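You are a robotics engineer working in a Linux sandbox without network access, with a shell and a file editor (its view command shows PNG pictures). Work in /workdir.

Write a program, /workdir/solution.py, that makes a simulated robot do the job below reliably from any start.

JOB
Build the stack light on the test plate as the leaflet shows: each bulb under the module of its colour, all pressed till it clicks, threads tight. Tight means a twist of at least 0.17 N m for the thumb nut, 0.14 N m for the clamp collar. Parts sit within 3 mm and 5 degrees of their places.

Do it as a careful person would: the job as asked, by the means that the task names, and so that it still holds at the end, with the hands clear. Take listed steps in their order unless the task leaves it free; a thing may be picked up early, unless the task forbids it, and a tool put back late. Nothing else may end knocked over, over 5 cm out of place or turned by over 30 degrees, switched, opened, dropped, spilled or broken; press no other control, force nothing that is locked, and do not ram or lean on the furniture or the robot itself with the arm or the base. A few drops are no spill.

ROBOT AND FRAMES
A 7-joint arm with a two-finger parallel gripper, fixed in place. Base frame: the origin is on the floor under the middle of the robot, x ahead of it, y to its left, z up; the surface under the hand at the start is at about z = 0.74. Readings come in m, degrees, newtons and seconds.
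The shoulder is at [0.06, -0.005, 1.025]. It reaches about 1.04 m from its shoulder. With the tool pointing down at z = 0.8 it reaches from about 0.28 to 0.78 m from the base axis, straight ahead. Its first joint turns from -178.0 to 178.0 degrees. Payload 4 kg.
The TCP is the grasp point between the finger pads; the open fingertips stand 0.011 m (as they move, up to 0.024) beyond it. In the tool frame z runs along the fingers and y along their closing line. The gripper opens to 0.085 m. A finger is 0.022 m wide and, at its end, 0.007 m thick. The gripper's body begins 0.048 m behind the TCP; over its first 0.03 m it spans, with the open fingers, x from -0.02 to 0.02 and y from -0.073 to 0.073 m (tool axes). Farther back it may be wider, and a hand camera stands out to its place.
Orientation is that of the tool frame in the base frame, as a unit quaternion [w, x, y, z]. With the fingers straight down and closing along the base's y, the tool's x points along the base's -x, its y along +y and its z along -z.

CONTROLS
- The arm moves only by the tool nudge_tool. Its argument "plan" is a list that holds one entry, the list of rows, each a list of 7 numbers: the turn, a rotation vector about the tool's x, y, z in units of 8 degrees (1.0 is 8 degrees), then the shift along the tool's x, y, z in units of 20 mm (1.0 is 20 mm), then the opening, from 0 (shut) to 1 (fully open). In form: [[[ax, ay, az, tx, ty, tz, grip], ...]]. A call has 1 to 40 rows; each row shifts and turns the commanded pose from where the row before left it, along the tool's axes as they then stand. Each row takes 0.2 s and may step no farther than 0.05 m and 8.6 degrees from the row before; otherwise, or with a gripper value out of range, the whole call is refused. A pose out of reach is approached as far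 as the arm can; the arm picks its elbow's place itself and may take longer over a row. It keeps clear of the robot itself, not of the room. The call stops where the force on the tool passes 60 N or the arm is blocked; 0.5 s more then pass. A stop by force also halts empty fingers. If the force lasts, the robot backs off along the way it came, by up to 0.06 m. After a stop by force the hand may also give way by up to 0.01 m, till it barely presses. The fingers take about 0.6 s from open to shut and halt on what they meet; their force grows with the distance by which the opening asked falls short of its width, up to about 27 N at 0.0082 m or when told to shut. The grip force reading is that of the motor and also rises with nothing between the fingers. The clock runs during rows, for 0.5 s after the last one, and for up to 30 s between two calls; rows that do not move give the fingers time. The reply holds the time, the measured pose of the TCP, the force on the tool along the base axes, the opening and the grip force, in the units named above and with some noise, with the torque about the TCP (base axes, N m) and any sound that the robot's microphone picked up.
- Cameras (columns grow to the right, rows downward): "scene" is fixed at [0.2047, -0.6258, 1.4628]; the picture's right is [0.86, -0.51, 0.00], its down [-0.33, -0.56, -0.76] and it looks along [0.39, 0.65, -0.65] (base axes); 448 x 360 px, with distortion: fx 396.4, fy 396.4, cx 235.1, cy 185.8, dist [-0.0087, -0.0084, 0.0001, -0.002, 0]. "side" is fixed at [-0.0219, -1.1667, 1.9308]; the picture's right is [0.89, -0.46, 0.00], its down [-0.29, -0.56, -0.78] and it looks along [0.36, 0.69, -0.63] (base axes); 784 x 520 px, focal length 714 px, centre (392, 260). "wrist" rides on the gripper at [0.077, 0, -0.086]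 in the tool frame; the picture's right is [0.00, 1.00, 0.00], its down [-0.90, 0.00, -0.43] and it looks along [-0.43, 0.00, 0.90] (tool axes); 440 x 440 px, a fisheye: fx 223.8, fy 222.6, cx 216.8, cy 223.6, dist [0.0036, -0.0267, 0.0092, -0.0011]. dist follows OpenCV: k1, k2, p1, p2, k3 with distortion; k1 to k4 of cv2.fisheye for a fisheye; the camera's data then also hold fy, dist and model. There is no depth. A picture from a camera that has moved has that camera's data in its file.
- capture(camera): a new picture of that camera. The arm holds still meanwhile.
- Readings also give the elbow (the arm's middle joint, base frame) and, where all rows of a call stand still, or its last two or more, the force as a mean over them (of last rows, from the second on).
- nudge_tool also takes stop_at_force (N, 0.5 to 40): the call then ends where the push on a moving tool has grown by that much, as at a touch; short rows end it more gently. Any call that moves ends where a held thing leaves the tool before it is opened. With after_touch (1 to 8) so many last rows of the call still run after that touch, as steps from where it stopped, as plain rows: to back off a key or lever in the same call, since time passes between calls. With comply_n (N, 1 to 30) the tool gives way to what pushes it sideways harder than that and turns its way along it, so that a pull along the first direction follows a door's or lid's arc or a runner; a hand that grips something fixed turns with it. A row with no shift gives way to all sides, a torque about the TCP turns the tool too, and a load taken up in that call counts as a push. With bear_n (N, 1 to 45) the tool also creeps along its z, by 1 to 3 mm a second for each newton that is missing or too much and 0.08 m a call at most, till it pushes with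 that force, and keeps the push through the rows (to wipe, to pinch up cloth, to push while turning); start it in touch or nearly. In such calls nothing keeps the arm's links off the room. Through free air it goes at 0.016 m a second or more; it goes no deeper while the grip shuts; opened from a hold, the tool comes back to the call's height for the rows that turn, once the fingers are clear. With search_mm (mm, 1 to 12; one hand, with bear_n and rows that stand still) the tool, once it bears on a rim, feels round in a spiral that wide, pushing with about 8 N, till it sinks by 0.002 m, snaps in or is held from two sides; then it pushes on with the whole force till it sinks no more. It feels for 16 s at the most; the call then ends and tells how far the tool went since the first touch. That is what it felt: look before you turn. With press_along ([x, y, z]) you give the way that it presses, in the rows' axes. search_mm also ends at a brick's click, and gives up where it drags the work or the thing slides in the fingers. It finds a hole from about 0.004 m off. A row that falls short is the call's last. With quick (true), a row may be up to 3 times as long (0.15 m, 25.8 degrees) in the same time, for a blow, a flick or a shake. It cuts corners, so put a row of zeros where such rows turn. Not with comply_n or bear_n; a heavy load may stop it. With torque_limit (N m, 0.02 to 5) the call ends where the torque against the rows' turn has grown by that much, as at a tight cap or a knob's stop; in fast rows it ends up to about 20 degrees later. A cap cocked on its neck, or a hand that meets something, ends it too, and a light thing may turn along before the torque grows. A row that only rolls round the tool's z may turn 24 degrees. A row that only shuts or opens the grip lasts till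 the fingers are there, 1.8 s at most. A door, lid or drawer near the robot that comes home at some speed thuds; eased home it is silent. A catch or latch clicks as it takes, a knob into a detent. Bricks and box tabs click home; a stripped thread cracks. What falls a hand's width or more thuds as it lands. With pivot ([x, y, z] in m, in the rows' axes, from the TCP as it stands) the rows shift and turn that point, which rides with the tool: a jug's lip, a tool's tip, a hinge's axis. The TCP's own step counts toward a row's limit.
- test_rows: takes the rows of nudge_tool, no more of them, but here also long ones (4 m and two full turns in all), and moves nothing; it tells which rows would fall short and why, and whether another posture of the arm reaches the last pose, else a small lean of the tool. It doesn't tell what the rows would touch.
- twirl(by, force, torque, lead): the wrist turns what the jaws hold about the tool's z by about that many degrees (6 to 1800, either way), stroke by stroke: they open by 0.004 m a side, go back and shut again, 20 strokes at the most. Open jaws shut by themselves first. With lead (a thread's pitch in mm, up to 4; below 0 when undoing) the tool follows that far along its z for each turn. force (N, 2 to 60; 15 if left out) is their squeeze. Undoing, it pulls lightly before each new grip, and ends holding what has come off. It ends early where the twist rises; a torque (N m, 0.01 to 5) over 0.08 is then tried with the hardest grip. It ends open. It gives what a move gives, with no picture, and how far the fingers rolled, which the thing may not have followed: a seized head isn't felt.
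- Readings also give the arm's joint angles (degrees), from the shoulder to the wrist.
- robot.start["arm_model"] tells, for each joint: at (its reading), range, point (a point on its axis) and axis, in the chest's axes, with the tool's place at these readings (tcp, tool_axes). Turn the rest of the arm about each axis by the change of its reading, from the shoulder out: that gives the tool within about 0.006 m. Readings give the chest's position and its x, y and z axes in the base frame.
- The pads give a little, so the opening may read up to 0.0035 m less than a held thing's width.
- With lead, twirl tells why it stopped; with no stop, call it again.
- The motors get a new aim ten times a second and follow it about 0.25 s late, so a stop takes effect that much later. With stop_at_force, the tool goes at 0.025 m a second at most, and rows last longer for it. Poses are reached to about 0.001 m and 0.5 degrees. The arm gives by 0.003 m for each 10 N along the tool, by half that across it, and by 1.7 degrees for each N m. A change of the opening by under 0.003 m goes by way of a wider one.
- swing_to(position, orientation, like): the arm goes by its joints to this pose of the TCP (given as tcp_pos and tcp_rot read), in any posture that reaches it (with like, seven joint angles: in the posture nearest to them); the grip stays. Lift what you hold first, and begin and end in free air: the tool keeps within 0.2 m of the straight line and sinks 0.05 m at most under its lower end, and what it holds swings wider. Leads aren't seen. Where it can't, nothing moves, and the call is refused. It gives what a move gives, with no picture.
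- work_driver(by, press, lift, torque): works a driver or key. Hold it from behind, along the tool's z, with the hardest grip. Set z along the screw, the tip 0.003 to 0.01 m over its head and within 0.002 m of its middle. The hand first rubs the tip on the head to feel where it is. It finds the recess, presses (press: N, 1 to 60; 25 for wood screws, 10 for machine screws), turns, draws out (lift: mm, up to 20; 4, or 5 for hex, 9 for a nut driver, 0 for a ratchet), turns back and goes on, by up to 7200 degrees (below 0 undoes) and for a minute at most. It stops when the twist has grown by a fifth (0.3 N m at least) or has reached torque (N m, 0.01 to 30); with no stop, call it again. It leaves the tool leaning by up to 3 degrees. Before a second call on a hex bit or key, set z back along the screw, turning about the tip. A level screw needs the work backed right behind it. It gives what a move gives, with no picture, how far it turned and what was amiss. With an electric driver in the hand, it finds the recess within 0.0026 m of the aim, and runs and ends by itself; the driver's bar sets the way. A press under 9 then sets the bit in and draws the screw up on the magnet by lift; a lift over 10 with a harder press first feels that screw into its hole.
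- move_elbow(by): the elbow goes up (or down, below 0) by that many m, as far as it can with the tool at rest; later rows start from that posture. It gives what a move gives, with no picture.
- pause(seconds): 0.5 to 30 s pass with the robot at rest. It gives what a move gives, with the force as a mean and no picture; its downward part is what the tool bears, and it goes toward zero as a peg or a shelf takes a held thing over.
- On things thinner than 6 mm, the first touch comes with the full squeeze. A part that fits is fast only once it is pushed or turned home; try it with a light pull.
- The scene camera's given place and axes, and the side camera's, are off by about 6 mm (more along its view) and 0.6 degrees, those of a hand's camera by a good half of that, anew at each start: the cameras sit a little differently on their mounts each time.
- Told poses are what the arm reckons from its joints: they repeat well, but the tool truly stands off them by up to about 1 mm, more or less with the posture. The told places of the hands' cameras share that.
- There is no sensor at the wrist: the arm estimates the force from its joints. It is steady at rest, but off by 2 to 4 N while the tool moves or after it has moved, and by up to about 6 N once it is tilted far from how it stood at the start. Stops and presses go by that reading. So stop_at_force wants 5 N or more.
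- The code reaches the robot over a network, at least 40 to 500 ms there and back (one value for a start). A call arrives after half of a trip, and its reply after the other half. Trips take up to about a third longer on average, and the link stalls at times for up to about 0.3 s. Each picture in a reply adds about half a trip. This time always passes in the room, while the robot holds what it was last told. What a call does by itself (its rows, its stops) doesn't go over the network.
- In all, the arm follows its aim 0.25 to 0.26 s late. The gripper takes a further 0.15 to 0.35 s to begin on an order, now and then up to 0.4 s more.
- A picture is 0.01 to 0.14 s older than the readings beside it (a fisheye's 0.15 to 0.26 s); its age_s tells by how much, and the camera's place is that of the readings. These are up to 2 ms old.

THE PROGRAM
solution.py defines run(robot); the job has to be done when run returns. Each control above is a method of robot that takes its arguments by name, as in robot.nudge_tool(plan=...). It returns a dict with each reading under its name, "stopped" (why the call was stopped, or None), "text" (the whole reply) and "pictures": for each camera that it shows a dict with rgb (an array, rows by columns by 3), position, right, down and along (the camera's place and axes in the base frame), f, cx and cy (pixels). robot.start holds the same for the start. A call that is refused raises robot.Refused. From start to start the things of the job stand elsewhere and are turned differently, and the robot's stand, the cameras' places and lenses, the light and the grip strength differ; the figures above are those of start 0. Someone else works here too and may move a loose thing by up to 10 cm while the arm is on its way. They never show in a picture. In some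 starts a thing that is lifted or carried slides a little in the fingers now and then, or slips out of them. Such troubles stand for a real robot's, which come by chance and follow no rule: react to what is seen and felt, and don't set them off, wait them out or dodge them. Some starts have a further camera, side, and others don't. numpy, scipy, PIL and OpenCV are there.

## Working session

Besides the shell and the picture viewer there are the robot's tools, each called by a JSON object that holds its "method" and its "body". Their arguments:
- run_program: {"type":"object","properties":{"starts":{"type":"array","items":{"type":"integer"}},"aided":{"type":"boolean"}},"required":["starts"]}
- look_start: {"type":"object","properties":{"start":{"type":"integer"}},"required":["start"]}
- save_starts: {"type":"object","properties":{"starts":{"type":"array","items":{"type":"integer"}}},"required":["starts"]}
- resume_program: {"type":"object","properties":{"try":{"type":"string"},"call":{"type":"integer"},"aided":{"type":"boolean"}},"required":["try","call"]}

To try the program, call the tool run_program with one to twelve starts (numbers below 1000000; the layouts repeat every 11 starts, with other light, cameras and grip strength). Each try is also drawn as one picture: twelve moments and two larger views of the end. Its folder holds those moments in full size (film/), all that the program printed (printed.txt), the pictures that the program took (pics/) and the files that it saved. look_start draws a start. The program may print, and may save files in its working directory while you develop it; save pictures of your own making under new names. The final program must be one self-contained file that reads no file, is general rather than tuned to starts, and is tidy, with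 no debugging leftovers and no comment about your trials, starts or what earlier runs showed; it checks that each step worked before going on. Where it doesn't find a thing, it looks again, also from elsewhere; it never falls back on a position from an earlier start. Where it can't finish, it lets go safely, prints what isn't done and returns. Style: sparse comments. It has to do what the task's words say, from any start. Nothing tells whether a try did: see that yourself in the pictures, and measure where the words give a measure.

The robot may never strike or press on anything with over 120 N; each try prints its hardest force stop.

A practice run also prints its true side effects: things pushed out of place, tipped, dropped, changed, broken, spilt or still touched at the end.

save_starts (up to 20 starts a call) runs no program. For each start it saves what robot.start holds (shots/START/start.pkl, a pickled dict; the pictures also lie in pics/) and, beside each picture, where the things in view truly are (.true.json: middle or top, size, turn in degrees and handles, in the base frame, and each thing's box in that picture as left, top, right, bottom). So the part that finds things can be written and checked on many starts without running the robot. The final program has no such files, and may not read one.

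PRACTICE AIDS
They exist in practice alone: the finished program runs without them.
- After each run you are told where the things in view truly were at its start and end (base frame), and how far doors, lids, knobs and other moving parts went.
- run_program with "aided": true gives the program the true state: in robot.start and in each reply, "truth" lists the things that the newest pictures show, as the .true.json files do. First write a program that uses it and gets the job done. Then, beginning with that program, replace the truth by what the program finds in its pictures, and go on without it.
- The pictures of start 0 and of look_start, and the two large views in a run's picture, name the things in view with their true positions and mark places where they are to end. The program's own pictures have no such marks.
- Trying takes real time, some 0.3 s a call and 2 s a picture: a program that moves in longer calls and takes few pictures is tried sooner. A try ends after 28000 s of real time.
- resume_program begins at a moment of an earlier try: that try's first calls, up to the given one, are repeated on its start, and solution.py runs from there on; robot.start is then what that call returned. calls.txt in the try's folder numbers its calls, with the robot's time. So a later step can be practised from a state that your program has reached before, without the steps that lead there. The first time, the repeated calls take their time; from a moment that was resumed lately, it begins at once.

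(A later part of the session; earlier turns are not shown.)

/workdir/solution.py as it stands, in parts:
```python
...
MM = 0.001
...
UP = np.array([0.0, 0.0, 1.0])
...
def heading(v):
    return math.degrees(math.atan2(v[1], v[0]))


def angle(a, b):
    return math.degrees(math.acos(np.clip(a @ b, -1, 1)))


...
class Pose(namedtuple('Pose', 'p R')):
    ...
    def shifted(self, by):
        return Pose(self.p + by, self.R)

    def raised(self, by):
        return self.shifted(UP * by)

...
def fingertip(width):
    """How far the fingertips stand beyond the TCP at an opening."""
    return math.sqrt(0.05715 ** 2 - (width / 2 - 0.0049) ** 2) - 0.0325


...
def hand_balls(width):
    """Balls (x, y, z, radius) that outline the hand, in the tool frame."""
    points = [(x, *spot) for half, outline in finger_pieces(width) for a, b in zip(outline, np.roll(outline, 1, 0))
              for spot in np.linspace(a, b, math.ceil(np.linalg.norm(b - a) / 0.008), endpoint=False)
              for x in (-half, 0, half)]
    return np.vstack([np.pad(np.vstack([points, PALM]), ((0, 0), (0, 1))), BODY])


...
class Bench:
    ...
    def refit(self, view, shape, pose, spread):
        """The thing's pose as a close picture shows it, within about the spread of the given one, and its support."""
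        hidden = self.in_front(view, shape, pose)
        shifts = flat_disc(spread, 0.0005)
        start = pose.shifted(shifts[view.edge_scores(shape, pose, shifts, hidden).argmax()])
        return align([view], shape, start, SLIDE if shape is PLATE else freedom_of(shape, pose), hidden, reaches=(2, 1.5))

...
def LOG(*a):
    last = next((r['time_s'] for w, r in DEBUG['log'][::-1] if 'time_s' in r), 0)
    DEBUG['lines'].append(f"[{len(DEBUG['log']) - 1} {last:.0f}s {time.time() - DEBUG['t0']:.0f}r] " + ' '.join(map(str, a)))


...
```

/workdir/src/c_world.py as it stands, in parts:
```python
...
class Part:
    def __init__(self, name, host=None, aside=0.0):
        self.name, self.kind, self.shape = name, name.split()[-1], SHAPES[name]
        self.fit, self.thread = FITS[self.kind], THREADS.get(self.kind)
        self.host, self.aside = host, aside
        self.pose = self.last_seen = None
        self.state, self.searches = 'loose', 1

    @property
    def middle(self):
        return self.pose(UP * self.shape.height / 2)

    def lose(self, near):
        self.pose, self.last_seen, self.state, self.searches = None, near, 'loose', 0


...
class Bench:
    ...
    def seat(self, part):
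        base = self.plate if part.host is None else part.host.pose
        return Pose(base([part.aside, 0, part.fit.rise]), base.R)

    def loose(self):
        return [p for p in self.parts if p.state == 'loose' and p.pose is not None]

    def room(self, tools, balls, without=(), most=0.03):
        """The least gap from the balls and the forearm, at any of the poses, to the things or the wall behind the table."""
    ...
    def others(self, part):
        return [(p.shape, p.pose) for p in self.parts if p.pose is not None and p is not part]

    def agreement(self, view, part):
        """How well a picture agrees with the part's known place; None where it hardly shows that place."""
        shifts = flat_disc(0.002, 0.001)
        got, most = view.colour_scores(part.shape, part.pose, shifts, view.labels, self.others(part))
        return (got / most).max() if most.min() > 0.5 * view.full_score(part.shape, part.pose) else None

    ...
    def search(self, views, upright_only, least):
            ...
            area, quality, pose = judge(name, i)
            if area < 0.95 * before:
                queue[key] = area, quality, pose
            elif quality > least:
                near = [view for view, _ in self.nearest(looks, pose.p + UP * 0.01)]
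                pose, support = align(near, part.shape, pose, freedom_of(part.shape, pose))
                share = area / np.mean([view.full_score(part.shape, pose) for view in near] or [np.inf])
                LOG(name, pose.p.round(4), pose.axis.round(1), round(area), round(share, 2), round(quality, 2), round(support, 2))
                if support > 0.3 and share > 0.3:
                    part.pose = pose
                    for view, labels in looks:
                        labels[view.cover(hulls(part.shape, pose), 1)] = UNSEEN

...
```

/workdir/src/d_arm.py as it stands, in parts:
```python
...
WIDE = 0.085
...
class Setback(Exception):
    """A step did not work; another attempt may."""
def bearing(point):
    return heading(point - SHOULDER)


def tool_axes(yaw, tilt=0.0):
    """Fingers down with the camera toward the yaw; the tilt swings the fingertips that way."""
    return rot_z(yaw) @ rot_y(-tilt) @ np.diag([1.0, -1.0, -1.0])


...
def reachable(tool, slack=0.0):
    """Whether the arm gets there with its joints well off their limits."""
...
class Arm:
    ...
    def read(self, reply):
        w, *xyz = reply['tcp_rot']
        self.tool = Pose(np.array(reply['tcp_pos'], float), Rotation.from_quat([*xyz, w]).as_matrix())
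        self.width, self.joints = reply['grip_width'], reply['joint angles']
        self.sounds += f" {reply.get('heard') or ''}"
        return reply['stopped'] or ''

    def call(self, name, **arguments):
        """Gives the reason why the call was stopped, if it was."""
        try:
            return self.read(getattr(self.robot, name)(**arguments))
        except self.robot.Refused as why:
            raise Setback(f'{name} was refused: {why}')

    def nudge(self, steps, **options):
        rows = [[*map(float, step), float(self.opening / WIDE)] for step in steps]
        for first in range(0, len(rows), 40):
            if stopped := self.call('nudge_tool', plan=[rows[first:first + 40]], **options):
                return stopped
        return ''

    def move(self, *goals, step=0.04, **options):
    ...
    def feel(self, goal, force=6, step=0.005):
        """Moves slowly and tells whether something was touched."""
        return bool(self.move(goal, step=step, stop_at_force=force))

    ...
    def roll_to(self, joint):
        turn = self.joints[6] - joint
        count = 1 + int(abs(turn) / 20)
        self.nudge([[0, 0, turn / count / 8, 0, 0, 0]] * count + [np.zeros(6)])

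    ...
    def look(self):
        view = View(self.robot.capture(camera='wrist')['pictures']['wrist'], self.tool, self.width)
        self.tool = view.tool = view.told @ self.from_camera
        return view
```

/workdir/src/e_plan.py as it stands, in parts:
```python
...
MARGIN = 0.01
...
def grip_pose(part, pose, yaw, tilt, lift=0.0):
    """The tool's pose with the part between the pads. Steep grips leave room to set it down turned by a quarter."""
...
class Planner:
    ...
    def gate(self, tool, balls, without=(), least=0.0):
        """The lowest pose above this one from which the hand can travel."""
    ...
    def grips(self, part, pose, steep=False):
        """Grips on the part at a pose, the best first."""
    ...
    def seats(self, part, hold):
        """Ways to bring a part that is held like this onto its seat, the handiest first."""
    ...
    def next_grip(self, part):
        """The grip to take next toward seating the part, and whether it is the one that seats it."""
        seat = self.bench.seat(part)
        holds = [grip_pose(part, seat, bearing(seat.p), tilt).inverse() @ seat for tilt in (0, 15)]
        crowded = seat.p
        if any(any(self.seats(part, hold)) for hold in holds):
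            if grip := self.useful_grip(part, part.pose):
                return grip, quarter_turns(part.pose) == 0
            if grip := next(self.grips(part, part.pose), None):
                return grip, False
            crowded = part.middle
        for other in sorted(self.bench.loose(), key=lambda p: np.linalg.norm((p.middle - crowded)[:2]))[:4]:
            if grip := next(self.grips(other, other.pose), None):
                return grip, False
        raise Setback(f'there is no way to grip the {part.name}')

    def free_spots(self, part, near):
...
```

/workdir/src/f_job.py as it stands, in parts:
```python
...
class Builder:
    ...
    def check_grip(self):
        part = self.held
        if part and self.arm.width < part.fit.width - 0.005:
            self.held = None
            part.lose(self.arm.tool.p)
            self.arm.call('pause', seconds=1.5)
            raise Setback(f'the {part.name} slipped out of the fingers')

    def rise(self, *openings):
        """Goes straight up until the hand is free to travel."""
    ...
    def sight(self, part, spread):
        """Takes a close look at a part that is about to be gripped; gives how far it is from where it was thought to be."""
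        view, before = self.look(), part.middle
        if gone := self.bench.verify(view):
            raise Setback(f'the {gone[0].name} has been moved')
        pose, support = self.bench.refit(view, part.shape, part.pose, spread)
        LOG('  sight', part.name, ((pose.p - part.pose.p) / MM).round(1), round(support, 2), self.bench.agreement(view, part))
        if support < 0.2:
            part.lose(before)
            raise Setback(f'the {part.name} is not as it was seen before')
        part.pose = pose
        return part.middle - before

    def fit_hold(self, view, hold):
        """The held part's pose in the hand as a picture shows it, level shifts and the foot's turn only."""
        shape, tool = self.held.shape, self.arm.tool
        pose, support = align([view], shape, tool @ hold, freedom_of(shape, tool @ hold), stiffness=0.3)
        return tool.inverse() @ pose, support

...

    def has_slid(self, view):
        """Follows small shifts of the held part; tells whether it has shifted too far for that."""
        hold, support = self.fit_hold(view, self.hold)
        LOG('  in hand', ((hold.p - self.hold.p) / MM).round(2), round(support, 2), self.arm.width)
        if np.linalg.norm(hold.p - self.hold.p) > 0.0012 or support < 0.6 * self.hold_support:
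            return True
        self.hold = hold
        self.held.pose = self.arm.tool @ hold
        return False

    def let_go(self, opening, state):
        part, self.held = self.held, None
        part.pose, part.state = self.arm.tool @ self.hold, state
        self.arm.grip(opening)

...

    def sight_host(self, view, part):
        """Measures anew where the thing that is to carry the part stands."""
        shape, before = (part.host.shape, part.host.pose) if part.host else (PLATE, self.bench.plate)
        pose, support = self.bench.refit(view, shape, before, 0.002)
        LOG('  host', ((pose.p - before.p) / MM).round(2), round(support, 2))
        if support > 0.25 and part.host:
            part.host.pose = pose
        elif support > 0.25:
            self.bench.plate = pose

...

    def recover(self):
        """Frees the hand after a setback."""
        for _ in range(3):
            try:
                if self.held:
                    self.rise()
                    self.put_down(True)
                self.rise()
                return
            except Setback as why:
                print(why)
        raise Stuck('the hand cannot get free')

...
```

```bash
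cd /workdir; python3 - <<'E'
def sub(f,a,b):
    s=open(f).read(); assert s.count(a)==1,(f,a,s.count(a)); open(f,'w').write(s.replace(a,b))
sub('src/c_world.py',"share > 0.3","share > 0.25")
sub('src/c_world.py',"""        self.state, self.searches = 'loose', 1
""","""        self.state, self.searches, self.slides = 'loose', 1, 0
""")
sub('src/e_plan.py',"""        for other in sorted(self.bench.loose(), key=lambda p: np.linalg.norm((p.middle - crowded)[:2]))[:4]:
            if grip := next(self.grips(other, other.pose), None):
                return grip, False
        raise Setback(f'there is no way to grip the {part.name}')
""","""        gaps = {p: np.linalg.norm((p.middle - crowded)[:2]) - p.shape.radius for p in self.bench.loose() if p is not part}
        for other in sorted(gaps, key=gaps.get):
            if gaps[other] < 0.1 and (grip := next(self.grips(other, other.pose), None)):
                return grip, False
        part.lose(part.middle)
        raise Setback(f'there is no way to grip the {part.name}')
""")
D='src/d_arm.py'
sub(D,"""        self.sounds += f" {reply.get('heard') or ''}"
""","""        self.sounds += f" {reply.get('heard') or ''}"
        self.rolled = reply.get('fingers rolled', 0)
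""")
sub(D,"""    def call(self""","""    @property
    def snapped(self):
        return self.sounds.rfind('snap') > self.sounds.rfind('pop')

    def call(self""")
F='src/f_job.py'
s=open(F).read()
a=s.index("    def sight_host("); b=s.index("    def recover(")
s=s[:a]+'''    def sight_stack(self, view, part):
        """Measures anew where the stack stands, by its foot or by the can on its top."""
        guide = part.host.host if part.host.kind == 'pole' else part.host
        pose, support = refit(view, guide.shape, guide.pose, self.bench.others(guide), 0.002)
        shift = (pose.p - guide.pose.p) * 0.7
        LOG('  stack', guide.name, (shift / 0.7 / MM).round(2), round(support, 2), self.bench.agreement(view, guide))
        for other in self.bench.parts:
            if other.state == 'seated' and support > 0.25:
                other.pose = other.pose.shifted(shift)

    def gap(self, part):
        return (self.arm.tool @ self.hold).p[2] - self.bench.seat(part).p[2]

    def insert(self, part):
        """Lowers the held part until it bears on its seat; gives the way in which the hand then stands."""
        arm, fit = self.arm, part.fit

        def home():
            self.check_grip()
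            LOG('  gap', round(self.gap(part) / MM, 1), ((arm.tool.p - goal.p) / MM).round(2), arm.sounds.strip())
            return arm.snapped or self.gap(part) < 0.002

        for _ in range(3):
            way = next(self.plan.seats(part, self.hold), None)
            if way is None:
                raise Setback(f'the {part.name} cannot be seated with this grip')
            self.travel(way.gate)
            view = self.look()
            self.check_hold(view)
            if part.host:
                self.sight_stack(view, part)
            goal = min((s.tool for s in self.plan.seats(part, self.hold)),
                       key=lambda t: angle(t.R[:, 0], way.tool.R[:, 0]), default=way.tool)
            arm.sounds = ''
            if not any(arm.feel(goal.raised(height + 0.004)) for height in sorted({fit.entry, fit.close})[::-1]):
                LOG('  aim', ((arm.tool.p - goal.p) / MM).round(2))
                arm.feel(goal.raised(-0.008), step=0.003)
            if home():
                return way
            down = (-UP @ arm.tool.R).tolist()
            arm.nudge(np.zeros((4, 6)), bear_n=9, search_mm=3, press_along=down)
            arm.nudge(np.zeros((4, 6)), bear_n=1, press_along=down)
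            if home():
                return way
            arm.feel(arm.tool.raised(-self.gap(part) - 0.008), step=0.003)
            if home():
                return way
            arm.move(arm.tool.raised(way.gate.p[2] - arm.tool.p[2]), step=0.01)
        raise Setback(f'the {part.name} does not go onto its seat')

    def shows(self, view, part):
        quality = self.bench.agreement(view, part)
        support = refit(view, part.shape, part.pose, self.bench.others(part), 0.002)[1]
        LOG('  shows', part.name, quality and round(quality, 2), round(support, 2))
        return (quality or 0) > 0.4 or support > 0.4

    def check_seated(self, part):
        """Makes sure that the part is on its seat, looking from other sides if need be."""
        if self.shows(self.look(), part):
            return
        for twist in (0, -70, 70):
            axes = tool_axes(bearing(part.middle) + twist)
            tool = Pose(part.pose(UP * (part.shape.height + 0.05)) + axes[:, 0] * 0.02, axes)
            if reachable(tool) and self.bench.room([tool], hand_balls(WIDE)) > MARGIN:
                self.travel(tool, WIDE)
                if self.shows(self.look(), part):
                    return
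        part.lose(part.middle)
        raise Setback(f'the {part.name} is not on its seat')

    def press(self, part, force):
        """Presses on the part's top with the shut fingers."""
        top = self.bench.seat(part)(UP * part.shape.height)
        for tilt in (0, 10, 20):
            axes = tool_axes(bearing(top), tilt)
            tool = Pose(top - axes[:, 2] * fingertip(0), axes)
            if gate := self.plan.gate(tool, hand_balls(0)):
                self.travel(gate, 0)
                self.arm.feel(tool.raised(-0.015), force, 0.003)
                LOG('  pressed', force, round((self.arm.tool.p[2] - tool.p[2]) / MM, 1), self.arm.sounds.strip())
                self.rise()
                return

    def click_home(self, part, way):
        arm, clicks = self.arm, part.kind != 'foot'
        if clicks and not arm.snapped:
            arm.feel(arm.tool.raised(-0.008), 12, 0.002)
            LOG('  pushed', round(self.gap(part) / MM, 1), arm.sounds.strip())
        self.let_go(way.opening, 'seated')
        part.pose = self.bench.seat(part)
        self.rise()
        self.check_seated(part)
        for force in (15, 30):
            if clicks and not arm.snapped:
                self.press(part, force)
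        if clicks and not arm.snapped:
            self.doubts.append(f'the {part.name} was not heard to click')

    def screw_home(self, part, way):
        """Turns the part down its thread until it has twice borne the torque."""
        arm, thread, roll = self.arm, part.thread, self.arm.joints[6]
        self.held, part.state = None, 'seated'
        travel = tight = 0
        for _ in range(8):
            stopped = arm.call('twirl', by=1800, lead=thread.pitch, torque=thread.torque)
            travel += arm.rolled / 360 * thread.pitch * MM
            tight = tight + 1 if 'torque asked for' in stopped else 0
            LOG('  twirl', stopped, arm.rolled, round(travel / MM, 1), round((arm.tool @ self.hold).p[2] / MM - 740, 1), arm.width, arm.sounds.strip())
            arm.opening = part.fit.width + 0.009
            arm.roll_to(roll)
            part.pose = self.bench.seat(part).raised(-min(travel, thread.length))
            if tight == 2:
                break
            arm.feel(grip_pose(part, part.pose, heading(way.tool.R[:, 0]), 0))
        self.rise()
        self.check_seated(part)
        if tight < 2 or travel < thread.length / 2:
            self.doubts.append(f'the {part.name} is not screwed tight')

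'''+s[b:]
a=s.index("    def has_slid("); b=s.index("    def let_go(")
s=s[:a]+'''    def check_hold(self, view):
        """Follows small shifts of the held part. One picture cannot tell a sideways shift from a downward one."""
        part, (hold, support) = self.held, self.fit_hold(view, self.hold)
        LOG('  in hand', ((hold.p - self.hold.p) / MM).round(2), round(support, 2), self.arm.width)
        shift = hold.p - self.hold.p
        if part.slides < 3 and (np.linalg.norm(shift) > 0.0013 + 0.0004 * part.slides or support < 0.6 * self.hold_support):
            part.slides += 1
            raise Setback(f'the {part.name} slid in the fingers')
        self.hold = hold.shifted(-shift / 2)
        part.pose = self.arm.tool @ self.hold

'''+s[b:]
s=s.replace("self.bench.refit(view, part.shape, part.pose, spread)","refit(view, part.shape, part.pose, self.bench.others(part), spread)")
open(F,'w').write(s)
E
cat src/*.py > solution.py; python3 -c "import solution" && (python3 dev/t9.py 0 > v/o0.txt 2>&1 &  python3 dev/t9.py 1 > v/o1.txt 2>&1; wait); cat v/o0.txt v/o1.txt | cut -c1-900
```

```text
007_start0 foot[tw0 t0>tw66 t0 r11 0.1s] nut[tw0 t0>tw7 t0 r11 0.1s] nut[tw0 t0>tw-6 t0 r11 0.1s] pole[tw0 t0>tw-6 t0 r11 0.1s] collar[tw0 t0>tw0 t0 r11 0.1s] housing[tw0 t0>tw-4 t0 r12 0.1s] blue bulb[tw30 t8>tw1 t8 r22 0.2s] blue module[tw0 t0>tw3 t0 r22 0.1s] green bulb[tw0 t8>tw-3 t8 r21 0.1s] green module[tw0 t8>tw-7 t8 r22 0.3s] amber bulb[tw0 t0>tw-1 t-0 r22 0.3s] amber module[tw0 t8>tw0 t8 r12 0.1s] red bulb[tw0 t0>tw-6 t-0 r22 0.5s] red module[tw0 t0>tw1 t-0 r22 0.4s] buzzer[tw0 t0>tw1 t-0 r32 0.4s] cap[tw0 t8>tw-7 t8 r23 0.6s]
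006_start2 foot[tw0 t8>tw6 t8 r11 0.0s] MOVE nut[tw0 t8>tw0 t8 r11 0.8s] nut[tw0 t0>tw7 t-0 r11 0.1s] nut[tw0 t0>tw3 t0 r11 0.1s] pole[tw0 t0>tw-0 t-0 r11 0.1s] collar[tw15 t0>tw-7 t-0 r11 0.1s] housing[tw0 t8>tw2 t8 r31 0.1s] blue bulb[tw0 t0>tw-6 t-0 r21 0.1s] blue module[tw0 t0>tw-5 t-0 r22 0.1s] green bulb[tw0 t0>tw6 t-0 r22 0.3s] green module[tw0 t15>tw-5 t15 r22 0.1s] amber bulb[tw30 t0>tw4 t0 r32 0.3s] amber module[tw0 t15>tw-2 t15 r12 0.1s] red bulb[tw0 t22>tw-2 t22 r32 0.5s] red module[tw0 t0>tw-4 t0 r22 0.3s] buzzer[tw0 t0>tw3 t0 r22 0.3s] cap[tw0 t0>tw6 t0 r33 0.6s]
006_start4 foot[tw0 t0>tw13 t0 r11 0.0s] nut[tw0 t0>tw7 t0 r11 0.1s] nut[tw0 t0>tw-3 t0 r11 0.1s] pole[tw0 t0>tw-4 t0 r11 0.1s] collar[tw0 t0>tw-4 t0 r11 0.1s] housing[tw0 t28>tw20 t28 r21 0.1s] blue bulb[tw0 t0>tw1 t-0 r21 0.2s] blue module[tw0 t0>tw-1 t-0 r22 0.1s] green bulb[tw0 t0>tw5 t-0 r22 0.3s] green module[tw0 t0>tw-7 t-0 r22 0.1s] amber bulb[tw0 t0>tw-1 t-0 r22 0.2s] amber module[tw0 t0>tw6 t-0 r22 0.2s] red bulb[tw-30 t0>tw-7 t-0 r22 0.6s] red module[tw0 t0>tw1 t-0 r22 0.2s] buzzer[tw0 t0>tw1 t-0 r32 0.5s] cap[tw0 t15>tw6 t15 r22 0.7s]
007_start6 foot[tw0 t15>tw60 t15 r11 0.1s] nut[tw0 t0>tw4 t0 r11 0.1s] nut[tw0 t0>tw4 t0 r11 0.1s] pole[tw0 t0>tw-7 t-0 r11 0.1s] collar[tw0 t0>tw-4 t-0 r21 0.1s] housing[tw0 t0>tw2 t-0 r21 0.1s] blue bulb[tw0 t0>tw0 t-0 r22 0.1s] blue module[tw0 t0>tw0 t-0 r22 0.1s] green bulb[tw0 t0>tw1 t-0 r22 0.7s] green module[tw0 t15>tw-5 t15 r12 0.2s] amber bulb[tw0 t0>tw-6 t0 r22 0.2s] amber module[tw0 t0>tw-2 t0 r23 0.2s] red bulb[tw0 t0>tw2 t0 r32 0.4s] red module[tw0 t0>tw-6 t0 r22 0.3s] buzzer[tw0 t0>tw-6 t0 r33 0.4s] cap[tw-15 t-20>tw59 t-20 r33 1.4s]
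007_start8 foot[tw0 t0>tw-88 t0 r11 0.0s] nut[tw-45 t0>tw-2 t0 r11 0.1s] nut[tw0 t0>tw3 t0 r11 0.1s] pole[tw0 t8>tw3 t8 r11 0.1s] MOVE collar[tw0 t8>tw0 t8 r11 0.7s] collar[tw0 t0>tw-2 t-0 r11 0.1s] housing[tw0 t0>tw-0 t-0 r31 0.1s] blue bulb[tw0 t0>tw-2 t-0 r22 0.1s] blue module[tw0 t0>tw5 t-0 r12 0.1s] green bulb[tw0 t0>tw-2 t-0 r22 0.2s] green module[tw0 t0>tw3 t-0 r12 0.2s] amber bulb[tw0 t0>tw5 t-0 r33 0.2s] amber module[tw0 t0>tw-3 t-0 r22 0.2s] red bulb[tw0 t8>tw6 t8 r32 0.4s] red module[tw0 t0>tw4 t-0 r22 0.3s] buzzer[tw0 t0>tw6 t-0 r22 0.5s] cap[tw0 t8>tw-6 t8 r22 1.0s]
007_start10 foot[tw0 t0>tw44 t0 r11 0.1s] nut[tw0 t0>tw-5 t0 r11 0.1s] nut[tw0 t0>tw4 t0 r11 0.1s] pole[tw0 t0>tw-5 t0 r11 0.1s] collar[tw0 t0>tw6 t0 r11 0.1s] housing[tw0 t8>tw2 t8 r11 0.0s] blue bulb[tw0 t8>tw-6 t8 r22 0.1s] blue module[tw0 t0>tw2 t-0 r22 0.1s] green bulb[tw0 t-10>tw-1 t-10 r23 0.3s] green module[tw0 t8>tw-7 t8 r22 0.3s] amber bulb[tw0 t0>tw5 t-0 r22 0.2s] amber module[tw0 t0>tw-2 t-0 r32 0.3s] red bulb[tw-90 t0>tw5 t0 r22 0.6s] red module[tw0 t0>tw-2 t-0 r22 0.3s] buzzer[tw0 t22>tw1 t22 r22 0.2s] cap[tw0 t15>tw0 t15 r22 0.7s]
006_start1 foot[tw0 t0>tw-33 t0 r11 0.1s] nut[tw0 t0>tw3 t0 r11 0.1s] nut[tw0 t0>tw-7 t0 r11 0.1s] pole[tw0 t0>tw-7 t0 r11 0.1s] collar[tw0 t0>tw7 t0 r11 0.1s] housing[tw0 t0>tw-4 t0 r31 0.1s] MOVE amber bulb[tw0 t0>tw0 t0 r21 0.6s] MOVE blue bulb[tw2 t0>tw-90 t-0 r11 0.1s] MOVE blue bulb[tw-89 t-40>tw46 t50 r11 0.1s] blue bulb[tw0 t0>tw1 t0 r11 0.0s] blue module[tw0 t0>tw5 t0 r12 0.1s] green bulb[tw0 t0>tw7 t0 r22 0.3s] green module[tw0 t0>tw7 t0 r12 0.1s] amber bulb[tw0 t0>tw2 t0 r32 0.2s] amber module[tw0 t0>tw-2 t0 r22 0.3s] red bulb[tw0 t0>tw7 t0 r32 0.5s] red module[tw0 t0>tw1 t0 r32 0.3s] buzzer[tw0 t15>tw-4 t15 r22 0.4s] cap[tw0 t0>tw-1 t-0 r33 0.6s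]
006_start3 foot[tw0 t0>tw7 t0 r11 0.0s] nut[tw0 t0>tw6 t0 r11 0.1s] MOVE nut[tw0 t15>tw0 t15 r11 0.4s] nut[tw0 t0>tw-5 t-0 r11 0.1s] pole[tw0 t8>tw2 t8 r11 0.1s] collar[tw0 t0>tw-0 t-0 r11 0.1s] housing[tw0 t0>tw1 t-0 r11 0.0s] blue bulb[tw0 t0>tw2 t-0 r22 0.2s] blue module[tw0 t0>tw3 t-0 r11 0.1s] green bulb[tw0 t0>tw-3 t-0 r32 0.2s] green module[tw0 t15>tw3 t15 r22 0.1s] amber bulb[tw-15 t0>tw7 t0 r33 0.2s] amber module[tw0 t0>tw5 t0 r22 0.2s] red bulb[tw0 t0>tw4 t0 r32 0.4s] red module[tw0 t0>tw-1 t0 r22 0.3s] buzzer[tw0 t0>tw6 t0 r22 0.5s] cap[tw0 t0>tw4 t0 r33 0.7s]
007_start5 foot[tw0 t0>tw-68 t0 r11 0.0s] nut[tw0 t0>tw0 t0 r11 0.1s] nut[tw0 t0>tw-4 t0 r11 0.1s] pole[tw0 t0>tw7 t0 r11 0.1s] collar[tw0 t0>tw2 t0 r11 0.1s] housing[tw0 t0>tw4 t0 r31 0.1s] blue bulb[tw0 t0>tw7 t0 r22 0.1s] blue module[tw0 t8>tw-2 t8 r12 0.2s] green bulb[tw0 t8>tw-3 t8 r22 0.2s] green module[tw0 t0>tw-3 t0 r12 0.2s] amber bulb[tw0 t0>tw-4 t0 r22 0.2s] amber module[tw0 t0>tw-1 t0 r22 0.2s] red bulb[tw0 t0>tw-6 t0 r32 0.6s] red module[tw0 t0>tw-5 t0 r22 0.2s] buzzer[tw0 t0>tw1 t0 r32 0.5s] cap[tw0 t15>tw-7 t15 r22 0.6s]
007_start7 foot[tw0 t8>tw-3 t8 r11 0.0s] nut[tw0 t0>tw7 t0 r11 0.1s] nut[tw0 t0>tw-0 t0 r11 0.1s] pole[tw0 t0>tw-7 t-0 r11 0.1s] collar[tw0 t0>tw7 t-0 r11 0.1s] housing[tw0 t0>tw7 t-0 r32 0.1s] blue bulb[tw0 t0>tw2 t-0 r22 0.2s] blue module[tw0 t0>tw0 t-0 r22 0.1s] green bulb[tw0 t0>tw-3 t-0 r32 0.2s] green module[tw0 t0>tw-7 t-0 r32 0.2s] amber bulb[tw0 t0>tw1 t-0 r22 0.2s] amber module[tw0 t8>tw-3 t8 r22 0.6s] red bulb[tw0 t0>tw4 t0 r33 0.4s] red module[tw0 t0>tw3 t0 r22 0.3s] buzzer[tw0 t0>tw-3 t0 r32 0.3s] cap[tw0 t22>tw2 t22 r22 0.5s]
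007_start9 foot[tw0 t0>tw1 t0 r11 0.0s] nut[tw0 t0>tw5 t0 r11 0.1s] nut[tw0 t0>tw5 t0 r11 0.1s] pole[tw0 t0>tw7 t0 r11 0.1s] collar[tw0 t0>tw1 t0 r11 0.1s] housing[tw0 t0>tw2 t0 r31 0.2s] blue bulb[tw0 t0>tw-6 t0 r22 0.1s] blue module[tw0 t15>tw4 t15 r12 0.1s] green bulb[tw0 t0>tw7 t0 r22 0.2s] green module[tw0 t0>tw-2 t0 r12 0.1s] amber bulb[tw0 t0>tw-4 t0 r22 0.1s] amber module[tw0 t0>tw-3 t0 r22 0.3s] red bulb[tw0 t0>tw4 t0 r32 0.3s] red module[tw0 t0>tw1 t0 r22 0.3s] buzzer[tw-30 t0>tw-1 t0 r33 0.3s] cap[tw0 t22>tw7 t22 r22 0.6s]
```

{"method": "run_program", "body": {"starts": [0,2,3,5], "aided": true}}

```text
start 0: the program ran to its end; ended at 1638 s after 351 calls; force stops 0; side effects: none; picture: runs/009_start0/film.png
truly, at the start (base frame, m): tower foot middle [0.705, -0.152, 0.756], turned -178.0 degrees; thumb nut middle [0.408, -0.264, 0.747], turned 65.0 degrees; thumb nut middle [0.676, -0.063, 0.747], turned 4.0 degrees; tower pole middle [0.598, -0.28, 0.781], turned -90.0 degrees; clamp collar middle [0.361, -0.119, 0.747], turned -130.0 degrees; terminal housing middle [0.41, 0.116, 0.761], turned -143.0 degrees; led bulb middle [0.486, 0.068, 0.755], turned 5.0 degrees; light module middle [0.521, 0.225, 0.761], turned -83.0 degrees; led bulb middle [0.719, -0.305, 0.755], turned 50.0 degrees; light module middle [0.688, 0.379, 0.761], turned 61.0 degrees; led bulb middle [0.507, -0.063, 0.755], turned -126.0 degrees; light module middle [0.726, 0.288, 0.761], turned 160.0 degrees; led bulb middle [0.433, -0.195, 0.755], turned 63.0 degrees; light module middle [0.504, 0.358, 0.761], turned -150.0 degrees; buzzer middle [0.655, 0.09, 0.756], turned 78.0 degrees; top cap middle [0.76, 0.206, 0.749], turned 167.0 degrees
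truly, at the end (base frame, m): tower foot middle [0.559, 0.07, 0.764], turned -90.0 degrees; thumb nut middle [0.558, 0.124, 0.761], turned 83.0 degrees; thumb nut middle [0.558, 0.016, 0.761], turned -8.0 degrees; tower pole middle [0.559, 0.07, 0.791], turned -59.0 degrees; clamp collar middle [0.559, 0.07, 0.778], turned -98.0 degrees; terminal housing middle [0.559, 0.07, 0.835], turned -159.0 degrees; led bulb middle [0.559, 0.07, 0.862], turned -26.0 degrees; light module middle [0.559, 0.07, 0.871], turned -98.0 degrees; led bulb middle [0.559, 0.07, 0.898], turned 80.0 degrees; light module middle [0.559, 0.07, 0.907], turned 31.0 degrees; led bulb middle [0.559, 0.07, 0.934], turned -113.0 degrees; light module middle [0.559, 0.07, 0.943], turned 144.0 degrees; led bulb middle [0.559, 0.07, 0.971], turned 93.0 degrees; light module middle [0.559, 0.07, 0.98], turned 179.0 degrees; buzzer middle [0.559, 0.07, 1.011], turned 78.0 degrees; top cap middle [0.559, 0.07, 1.03], turned 152.0 degrees
the pole slid in the fingers; trying again
not done: the nut is not screwed tight
real 1983 calls 352

start 2: the program ran to its end; ended at 941 s after 319 calls; force stops 0; side effects: none; picture: runs/009_start2/film.png
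truly, at the start (base frame, m): tower foot middle [0.772, 0.048, 0.756], turned -99.0 degrees; thumb nut middle [0.521, 0.001, 0.747], turned -80.0 degrees; thumb nut middle [0.767, -0.077, 0.747], turned 138.0 degrees; tower pole middle [0.698, -0.28, 0.781], turned -90.0 degrees; clamp collar middle [0.74, -0.186, 0.747], turned 91.0 degrees; terminal housing middle [0.722, 0.283, 0.761], turned 55.0 degrees; led bulb middle [0.536, -0.118, 0.755], turned -124.0 degrees; light module middle [0.71, 0.191, 0.761], turned -3.0 degrees; led bulb middle [0.61, -0.167, 0.755], turned 131.0 degrees; light module middle [0.708, 0.398, 0.761], turned 86.0 degrees; led bulb middle [0.605, -0.038, 0.755], turned 79.0 degrees; light module middle [0.802, 0.257, 0.761], turned -90.0 degrees; led bulb middle [0.856, -0.141, 0.755], turned -11.0 degrees; light module middle [0.543, 0.312, 0.761], turned 41.0 degrees; buzzer middle [0.624, 0.261, 0.756], turned -89.0 degrees; top cap middle [0.496, 0.097, 0.749], turned 5.0 degrees
truly, at the end (base frame, m): tower foot middle [0.659, 0.07, 0.764], turned -90.0 degrees; thumb nut middle [0.658, 0.016, 0.761], turned -95.0 degrees; thumb nut middle [0.658, 0.124, 0.761], turned 131.0 degrees; tower pole middle [0.659, 0.07, 0.791], turned -60.0 degrees; clamp collar middle [0.659, 0.07, 0.778], turned 97.0 degrees; terminal housing middle [0.659, 0.07, 0.835], turned 41.0 degrees; led bulb middle [0.659, 0.07, 0.862], turned -108.0 degrees; light module middle [0.659, 0.07, 0.871], turned -18.0 degrees; led bulb middle [0.659, 0.07, 0.898], turned 161.0 degrees; light module middle [0.659, 0.07, 0.907], turned 56.0 degrees; led bulb middle [0.659, 0.07, 0.934], turned 65.0 degrees; light module middle [0.659, 0.07, 0.943],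 turned -104.0 degrees; led bulb middle [0.659, 0.07, 0.971], turned -10.0 degrees; light module middle [0.659, 0.07, 0.98], turned 11.0 degrees; buzzer middle [0.659, 0.07, 1.011], turned -104.0 degrees; top cap middle [0.659, 0.07, 1.03], turned 5.0 degrees
the stack light is built
real 1236 calls 320

start 3: the program ran to its end; ended at 1070 s after 320 calls; force stops 0; side effects: none; picture: runs/009_start3/film.png
truly, at the start (base frame, m): tower foot middle [0.718, -0.112, 0.756], turned -99.0 degrees; thumb nut middle [0.576, -0.208, 0.747], turned -77.0 degrees; thumb nut middle [0.758, -0.294, 0.747], turned -91.0 degrees; tower pole middle [0.648, -0.43, 0.781], turned -90.0 degrees; clamp collar middle [0.548, -0.383, 0.747], turned -13.0 degrees; terminal housing middle [0.478, -0.05, 0.761], turned -141.0 degrees; led bulb middle [0.595, -0.395, 0.755], turned 8.0 degrees; light module middle [0.608, 0.251, 0.761], turned 170.0 degrees; led bulb middle [0.583, -0.258, 0.755], turned 33.0 degrees; light module middle [0.811, 0.137, 0.761], turned -18.0 degrees; led bulb middle [0.525, -0.133, 0.755], turned -63.0 degrees; light module middle [0.483, 0.212, 0.761], turned -50.0 degrees; led bulb middle [0.699, -0.223, 0.755], turned -33.0 degrees; light module middle [0.705, 0.064, 0.761], turned 178.0 degrees; buzzer middle [0.719, 0.152, 0.756], turned -110.0 degrees; top cap middle [0.551, 0.095, 0.749], turned -93.0 degrees
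truly, at the end (base frame, m): tower foot middle [0.609, -0.08, 0.764], turned -90.0 degrees; thumb nut middle [0.608, -0.134, 0.761], turned -87.0 degrees; thumb nut middle [0.608, -0.026, 0.761], turned -93.0 degrees; tower pole middle [0.609, -0.08, 0.791], turned -60.0 degrees; clamp collar middle [0.609, -0.08, 0.778], turned 19.0 degrees; terminal housing middle [0.609, -0.08, 0.835], turned -141.0 degrees; led bulb middle [0.609, -0.08, 0.862], turned 38.0 degrees; light module middle [0.609, -0.08, 0.871], turned 140.0 degrees; led bulb middle [0.609, -0.08, 0.898], turned 47.0 degrees; light module middle [0.609, -0.08, 0.907], turned -33.0 degrees; led bulb middle [0.609, -0.08, 0.934], turned -32.0 degrees; light module middle [0.609, -0.08, 0.943], turned -79.0 degrees; led bulb middle [0.609, -0.08, 0.971], turned -18.0 degrees; light module middle [0.609, -0.08, 0.98], turned 163.0 degrees; buzzer middle [0.609, -0.08, 1.011], turned -125.0 degrees; top cap middle [0.609, -0.08, 1.03], turned -109.0 degrees
not done: the green module was not heard to click
real 1318 calls 321

start 5: the program ran to its end; ended at 937 s after 306 calls; force stops 0; side effects: none; picture: runs/009_start5/film.png
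truly, at the start (base frame, m): tower foot middle [0.697, -0.054, 0.756], turned 134.0 degrees; thumb nut middle [0.428, 0.261, 0.747], turned 71.0 degrees; thumb nut middle [0.408, 0.086, 0.747], turned -50.0 degrees; tower pole middle [0.598, -0.18, 0.781], turned -90.0 degrees; clamp collar middle [0.522, -0.204, 0.747], turned 171.0 degrees; terminal housing middle [0.515, 0.362, 0.761], turned 44.0 degrees; led bulb middle [0.713, 0.134, 0.755], turned 146.0 degrees; light module middle [0.537, 0.52, 0.761], turned -80.0 degrees; led bulb middle [0.659, 0.367, 0.755], turned 47.0 degrees; light module middle [0.323, 0.27, 0.761], turned -165.0 degrees; led bulb middle [0.346, 0.001, 0.755], turned -26.0 degrees; light module middle [0.425, 0.403, 0.761], turned -47.0 degrees; led bulb middle [0.433, -0.109, 0.755], turned 116.0 degrees; light module middle [0.318, 0.424, 0.761], turned 67.0 degrees; buzzer middle [0.657, 0.216, 0.756], turned 40.0 degrees; top cap middle [0.723, 0.348, 0.749], turned -109.0 degrees
truly, at the end (base frame, m): tower foot middle [0.558, 0.171, 0.764], turned 90.0 degrees; thumb nut middle [0.558, 0.224, 0.761], turned 35.0 degrees; thumb nut middle [0.558, 0.116, 0.761], turned -71.0 degrees; tower pole middle [0.558, 0.171, 0.791], turned -59.0 degrees; clamp collar middle [0.558, 0.171, 0.778], turned -144.0 degrees; terminal housing middle [0.558, 0.171, 0.835], turned 29.0 degrees; led bulb middle [0.558, 0.171, 0.862], turned 147.0 degrees; light module middle [0.558, 0.171, 0.871], turned -110.0 degrees; led bulb middle [0.558, 0.171, 0.898], turned 33.0 degrees; light module middle [0.558, 0.171, 0.907], turned 165.0 degrees; led bulb middle [0.558, 0.171, 0.934], turned -11.0 degrees; light module middle [0.558, 0.171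, 0.943], turned -77.0 degrees; led bulb middle [0.558, 0.171, 0.971], turned 146.0 degrees; light module middle [0.558, 0.171, 0.98], turned 23.0 degrees; buzzer middle [0.558, 0.171, 1.011], turned 40.0 degrees; top cap middle [0.558, 0.171, 1.03], turned -123.0 degrees
the stack light is built
real 1236 calls 307
```

View /workdir/runs/009_start2/film.png

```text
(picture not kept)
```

```bash
cd /workdir; cp solution.py v/sol_009.py; cat > dev/d.sh <<'E'
#!/bin/bash
# dbg without search lines
grep -v "^\[[0-9]* [0-9]*s [0-9]*r\] \(nut\|foot\|pole\|collar\|housing\|cap\|buzzer\|red\|blue\|green\|amber\) " runs/$1/dbg.txt | sed 's/ [0-9]*r\]/]/; s/\(\.[0-9][0-9]\)[0-9]\{6,\}/\1/g; s/the twist at the wrist rose to the torque asked for/TIGHT/; s/  */ /g'
E
chmod +x dev/d.sh; dev/d.sh 009_start0 | sed -n '1,/===== collar/p'; echo; dev/d.sh 009_start3 | sed -n '/===== blue bulb/,$p'
```

```text
[28 52s] survey 16 mount [-0.7 -0.2 3.3 4. 1.4 -3.6] plate [0.5578 0.0711 0.74 ] 89.74 0.248
[28 52s] ===== foot
[28 52s] grip foot True 0 0
[31 81s] sight foot [-0.2 -0.5 0. ] 0.47 0.97
[33 85s] sight foot [ 0. -0.3 0. ] 0.48 0.92
[36 88s] hold [-0. 0.8 16.2] 0.44 0.0266
[40 95s] in hand [-0.01 0.02 -0. ] 0.44 0.0266
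[41 98s] aim [ 0.92 -1.22 16.81]
[42 100s] gap 0.2 [ 0.92 -0.52 0.21] 
[45 103s] shows foot 1.0 0.41
[45 103s] ===== nut
[45 103s] grip nut True 0 0
[47 107s] sight nut [-0.3 -0.3 0. ] 0.63 0.99
[49 111s] sight nut [-0.1 -0.3 0. ] 0.72 0.96
[52 114s] hold [ 0.2 0.6 20.5] 0.72 0.0233
[55 118s] in hand [ 0.11 -0.08 0. ] 0.64 0.0233
[56 121s] aim [-0.43 -1.97 5.31]
[57 123s] gap 0.3 [-0.13 -0.97 0.31] 
[58 185s] twirl 930.0 2.1 17.3 0.0355 
[61 252s] twirl 930.0 4.1 13.3 0.0355 
[64 322s] twirl TIGHT 518.0 5.3 14.0 0.0355 
[67 390s] twirl 523.0 6.4 13.6 0.0363 
[70 432s] twirl TIGHT 223.0 6.9 12.9 0.0363 
[73 502s] twirl 751.0 8.6 12.5 0.0363 
[76 583s] twirl 460.0 9.6 11.7 0.0355 
[79 657s] twirl 750.0 11.3 13.5 0.0355 
[83 664s] shows nut 0.97 0.83
[83 664s] ===== nut
[83 664s] grip nut True 0 0
[85 668s] sight nut [-0.5 -0.3 0. ] 0.73 0.99
[87 671s] sight nut [-0.3 -0.2 0. ] 0.77 0.98
[89 673s] hold [-0.2 0.6 19.7] 0.86 0.0237
[92 679s] in hand [-0.08 -0.01 -0. ] 0.66 0.0237
[93 682s] aim [ 0.52 -1.77 5.31]
[94 684s] gap 0.2 [ 0.12 -0.77 0.21] 
[95 746s] twirl 910.0 2.0 18.2 0.0355 
[98 813s] twirl 910.0 4.0 13.2 0.0363 
[101 849s] twirl TIGHT 347.0 4.8 14.1 0.0363 
[104 917s] twirl 312.0 5.5 13.9 0.0363 
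[107 965s] twirl TIGHT 278.0 6.1 12.9 0.0366 
[110 1049s] twirl 493.0 7.2 13.0 0.0355 
[113 1088s] twirl TIGHT 143.0 7.5 13.1 0.0355 
[116 1161s] twirl TIGHT 202.0 8.0 11.2 0.0355 
[119 1164s] shows nut 0.97 0.82
[119 1164s] ===== pole
[119 1164s] grip pole True 0 0
[122 1171s] sight pole [-1.3 -0.1 0. ] 0.55 0.98
[124 1175s] sight pole [-0. -0.6 0. ] 0.59 0.75
[127 1178s] hold [-0.6 -0.4 34.2] 0.24 0.0181
[130 1183s] in hand [0.82 1.04 0. ] 0.58 0.0181
[130 1183s] PRINT the pole slid in the fingers; trying again
[133 1192s] put down True [ 0.7 0.7 -0.1]
[135 1195s] grip pole True 0 0
[137 1196s] sight pole [0.6 0.2 0. ] 0.55 0.34
[139 1200s] sight pole [-0. 0.1 0. ] 0.53 0.23
[142 1203s] hold [-1.1 0.6 34.8] 0.36 0.0181
[145 1207s] in hand [0.46 0.23 0. ] 0.63 0.0181
[145 1207s] stack foot [0.62 0.01 0. ] 0.45 0.96
[146 1210s] aim [ 0.02 -1.77 29.85]
[147 1213s] gap -0.1 [-0.88 -1.07 -0.15] snap
[150 1216s] shows pole 0.37 0.52
[150 1216s] ===== collar

[157 750s] ===== blue bulb
[157 750s] grip blue bulb True 0 0
[160 756s] sight blue bulb [-0.2 -0. 0. ] 0.67 0.87
[162 760s] sight blue bulb [-0.2 0. 0. ] 0.7 0.80
[164 763s] hold [-0.4 0.1 21.3] 0.45 0.0148
[167 770s] in hand [0.41 0.01 0. ] 0.72 0.0148
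[167 770s] stack housing [-0.61 0.34 0. ] 0.63 0.82
[168 772s] aim [ 0.6 -0.68 12.3 ]
[169 774s] gap 0.1 [-0.5 -0.68 0.1 ] snap
[172 778s] shows blue bulb 0.92 0.5
[172 778s] ===== blue module
[172 778s] grip blue module True 0 0
[174 782s] sight blue module [-0.6 -0.3 0. ] 0.67 0.87
[176 786s] sight blue module [ 0.1 -0.3 0. ] 0.58 0.94
[179 791s] hold [-0.6 0.3 18. ] 0.5 0.0496
[182 797s] in hand [-0.16 -0.01 0. ] 0.6 0.0496
[182 797s] stack housing [-0.13 -0.16 0. ] 0.57 0.85
[184 802s] aim [ 0.02 -0.14 8.9 ]
[185 805s] gap -0.7 [-0.08 -0.34 -0.7 ] snap
[188 808s] shows blue module 0.97 0.71
[188 808s] ===== green bulb
[188 808s] grip green bulb True 0 0
[191 814s] sight green bulb [-0. -0. 0.] 0.57 0.89
[193 818s] sight green bulb [-0.3 0. 0. ] 0.69 0.80
[196 822s] hold [-0.4 -0.1 21.5] 0.51 0.0148
[199 828s] in hand [0.09 0.25 0. ] 0.69 0.0148
[199 828s] stack blue module [0.55 0.08 0. ] 0.68 0.97
[200 831s] aim [ 0.28 -0.47 12.8 ]
[201 833s] gap -0.7 [-0.32 -0.37 -0.7 ] snap
[204 837s] shows green bulb 0.86 0.54
[204 837s] ===== green module
[204 837s] grip green module True 0 15
[206 841s] sight green module [-0.5 -0.1 0. ] 0.65 0.76
[208 845s] sight green module [-0.1 -0.3 0. ] 0.61 0.88
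[210 848s] hold [-2.7 0.3 20.2] 0.63 0.05
[213 854s] in hand [-0.02 -0.01 -0.01] 0.6 0.05
[213 854s] stack blue module [-0.09 0.64 0. ] 0.53 None
[215 859s] aim [0.46 0.05 9.1 ]
[216 861s] gap -1.7 [ 0.06 -0.95 -1.7 ] snap
[219 866s] shows green module 0.47 0.12
[222 873s] pressed 15 3.6 snap pop
[225 880s] pressed 30 3.1 snap pop
[226 882s] ===== amber bulb
[226 882s] grip amber bulb True -15 0
[229 886s] sight amber bulb [0. 0.2 0. ] 0.64 0.95
[231 891s] sight amber bulb [-0.1 -0.2 0. ] 0.57 0.42
[233 893s] hold [-0.1 0.2 21. ] 0.46 0.0148
[236 899s] in hand [ 0.24 -0.02 0. ] 0.54 0.0148
[236 899s] stack green module [ 3.01 -0.33 0. ] 0.21 0.45
[237 902s] aim [ 0.16 -0.34 12.7 ]
[238 904s] gap 11.7 [ 1.26 -0.34 11.7 ] 
[240 913s] gap -1.4 [-1.44 -1.14 -1.4 ] snap
[243 916s] shows amber bulb 0.95 0.73
[243 916s] ===== amber module
[243 916s] grip amber module True 0 0
[245 921s] sight amber module [-0. -0.3 0. ] 0.62 0.98
[247 925s] sight amber module [-0. -0.2 0. ] 0.56 0.99
[249 928s] hold [-0.2 0.2 18.2] 0.54 0.0485
[252 935s] in hand [-0.2 0.06 -0. ] 0.63 0.0485
[252 935s] stack green module [-0.22 -0.4 0. ] 0.59 0.96
[254 940s] aim [0.07 0.37 8.9 ]
[255 943s] gap -2.6 [-0.43 -0.93 -2.6 ] snap, snap
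[258 946s] shows amber module 0.95 0.49
[258 946s] ===== red bulb
[258 946s] grip red bulb True 0 0
[261 953s] sight red bulb [-0. 0.2 0. ] 0.61 0.91
[263 957s] sight red bulb [-0. -0.1 0. ] 0.68 0.88
[265 960s] hold [-0.6 0. 21.6] 0.47 0.0148
[268 966s] in hand [ 0.09 0.13 -0. ] 0.69 0.0148
[268 966s] stack amber module [ 0.42 -0.05 0. ] 0.59 0.95
[269 969s] aim [ 0.25 -0.68 12.8 ]
[270 972s] gap -2.5 [-0.65 -0.58 -2.5 ] snap
[273 975s] shows red bulb 0.73 0.67
[273 975s] ===== red module
[273 975s] grip red module True 0 0
[275 980s] sight red module [-0.5 -0.5 0. ] 0.72 0.98
[277 984s] sight red module [-0.2 -0.1 0. ] 0.62 0.99
[280 988s] hold [ 0.3 0.3 18.2] 0.55 0.0496
[283 995s] in hand [-0.06 0.07 -0. ] 0.62 0.0496
[283 995s] stack amber module [-0.1 0.1 0. ] 0.57 0.92
[285 1000s] aim [0.44 0.43 9.1 ]
[286 1002s] gap -3.7 [-0.76 -1.27 -3.7 ] snap
[289 1006s] shows red module 0.92 0.36
[289 1006s] ===== buzzer
[289 1006s] grip buzzer True 0 0
[291 1010s] sight buzzer [ 0.2 -0.1 0. ] 0.63 0.87
[293 1015s] sight buzzer [-0.5 -0.3 0. ] 0.68 0.75
[295 1018s] hold [-0.2 0.3 16.1] 0.65 0.05
[298 1025s] in hand [-0.25 0.07 -0. ] 0.68 0.05
[298 1025s] stack red module [0.41 0.25 0. ] 0.5 None
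[299 1028s] aim [-0.12 -0.89 9.3 ]
[300 1030s] gap -4.5 [-0.32 -0.39 -4.5 ] snap
[303 1034s] shows buzzer 0.86 0.37
[303 1034s] ===== cap
[303 1034s] grip cap True 0 0
[305 1039s] sight cap [-0.1 -0.4 0. ] 0.78 0.98
[307 1044s] sight cap [-0.4 -0.2 0. ] 0.85 0.96
[309 1047s] hold [-0.1 0.3 17.9] 0.87 0.0496
[312 1054s] in hand [ 0.09 -0.04 0. ] 0.76 0.0496
[312 1054s] stack buzzer [ 0.18 -0.4 -0. ] 0.47 None
[313 1057s] aim [ 0.76 -0.3 8.5 ]
[314 1059s] gap -3.8 [ 0.26 -0.4 -3.8 ] 
[315 1062s] pushed -5.2 snap
[318 1065s] shows cap 0.67 0.42
[320 1069s] PRINT not done: the green module was not heard to click
```

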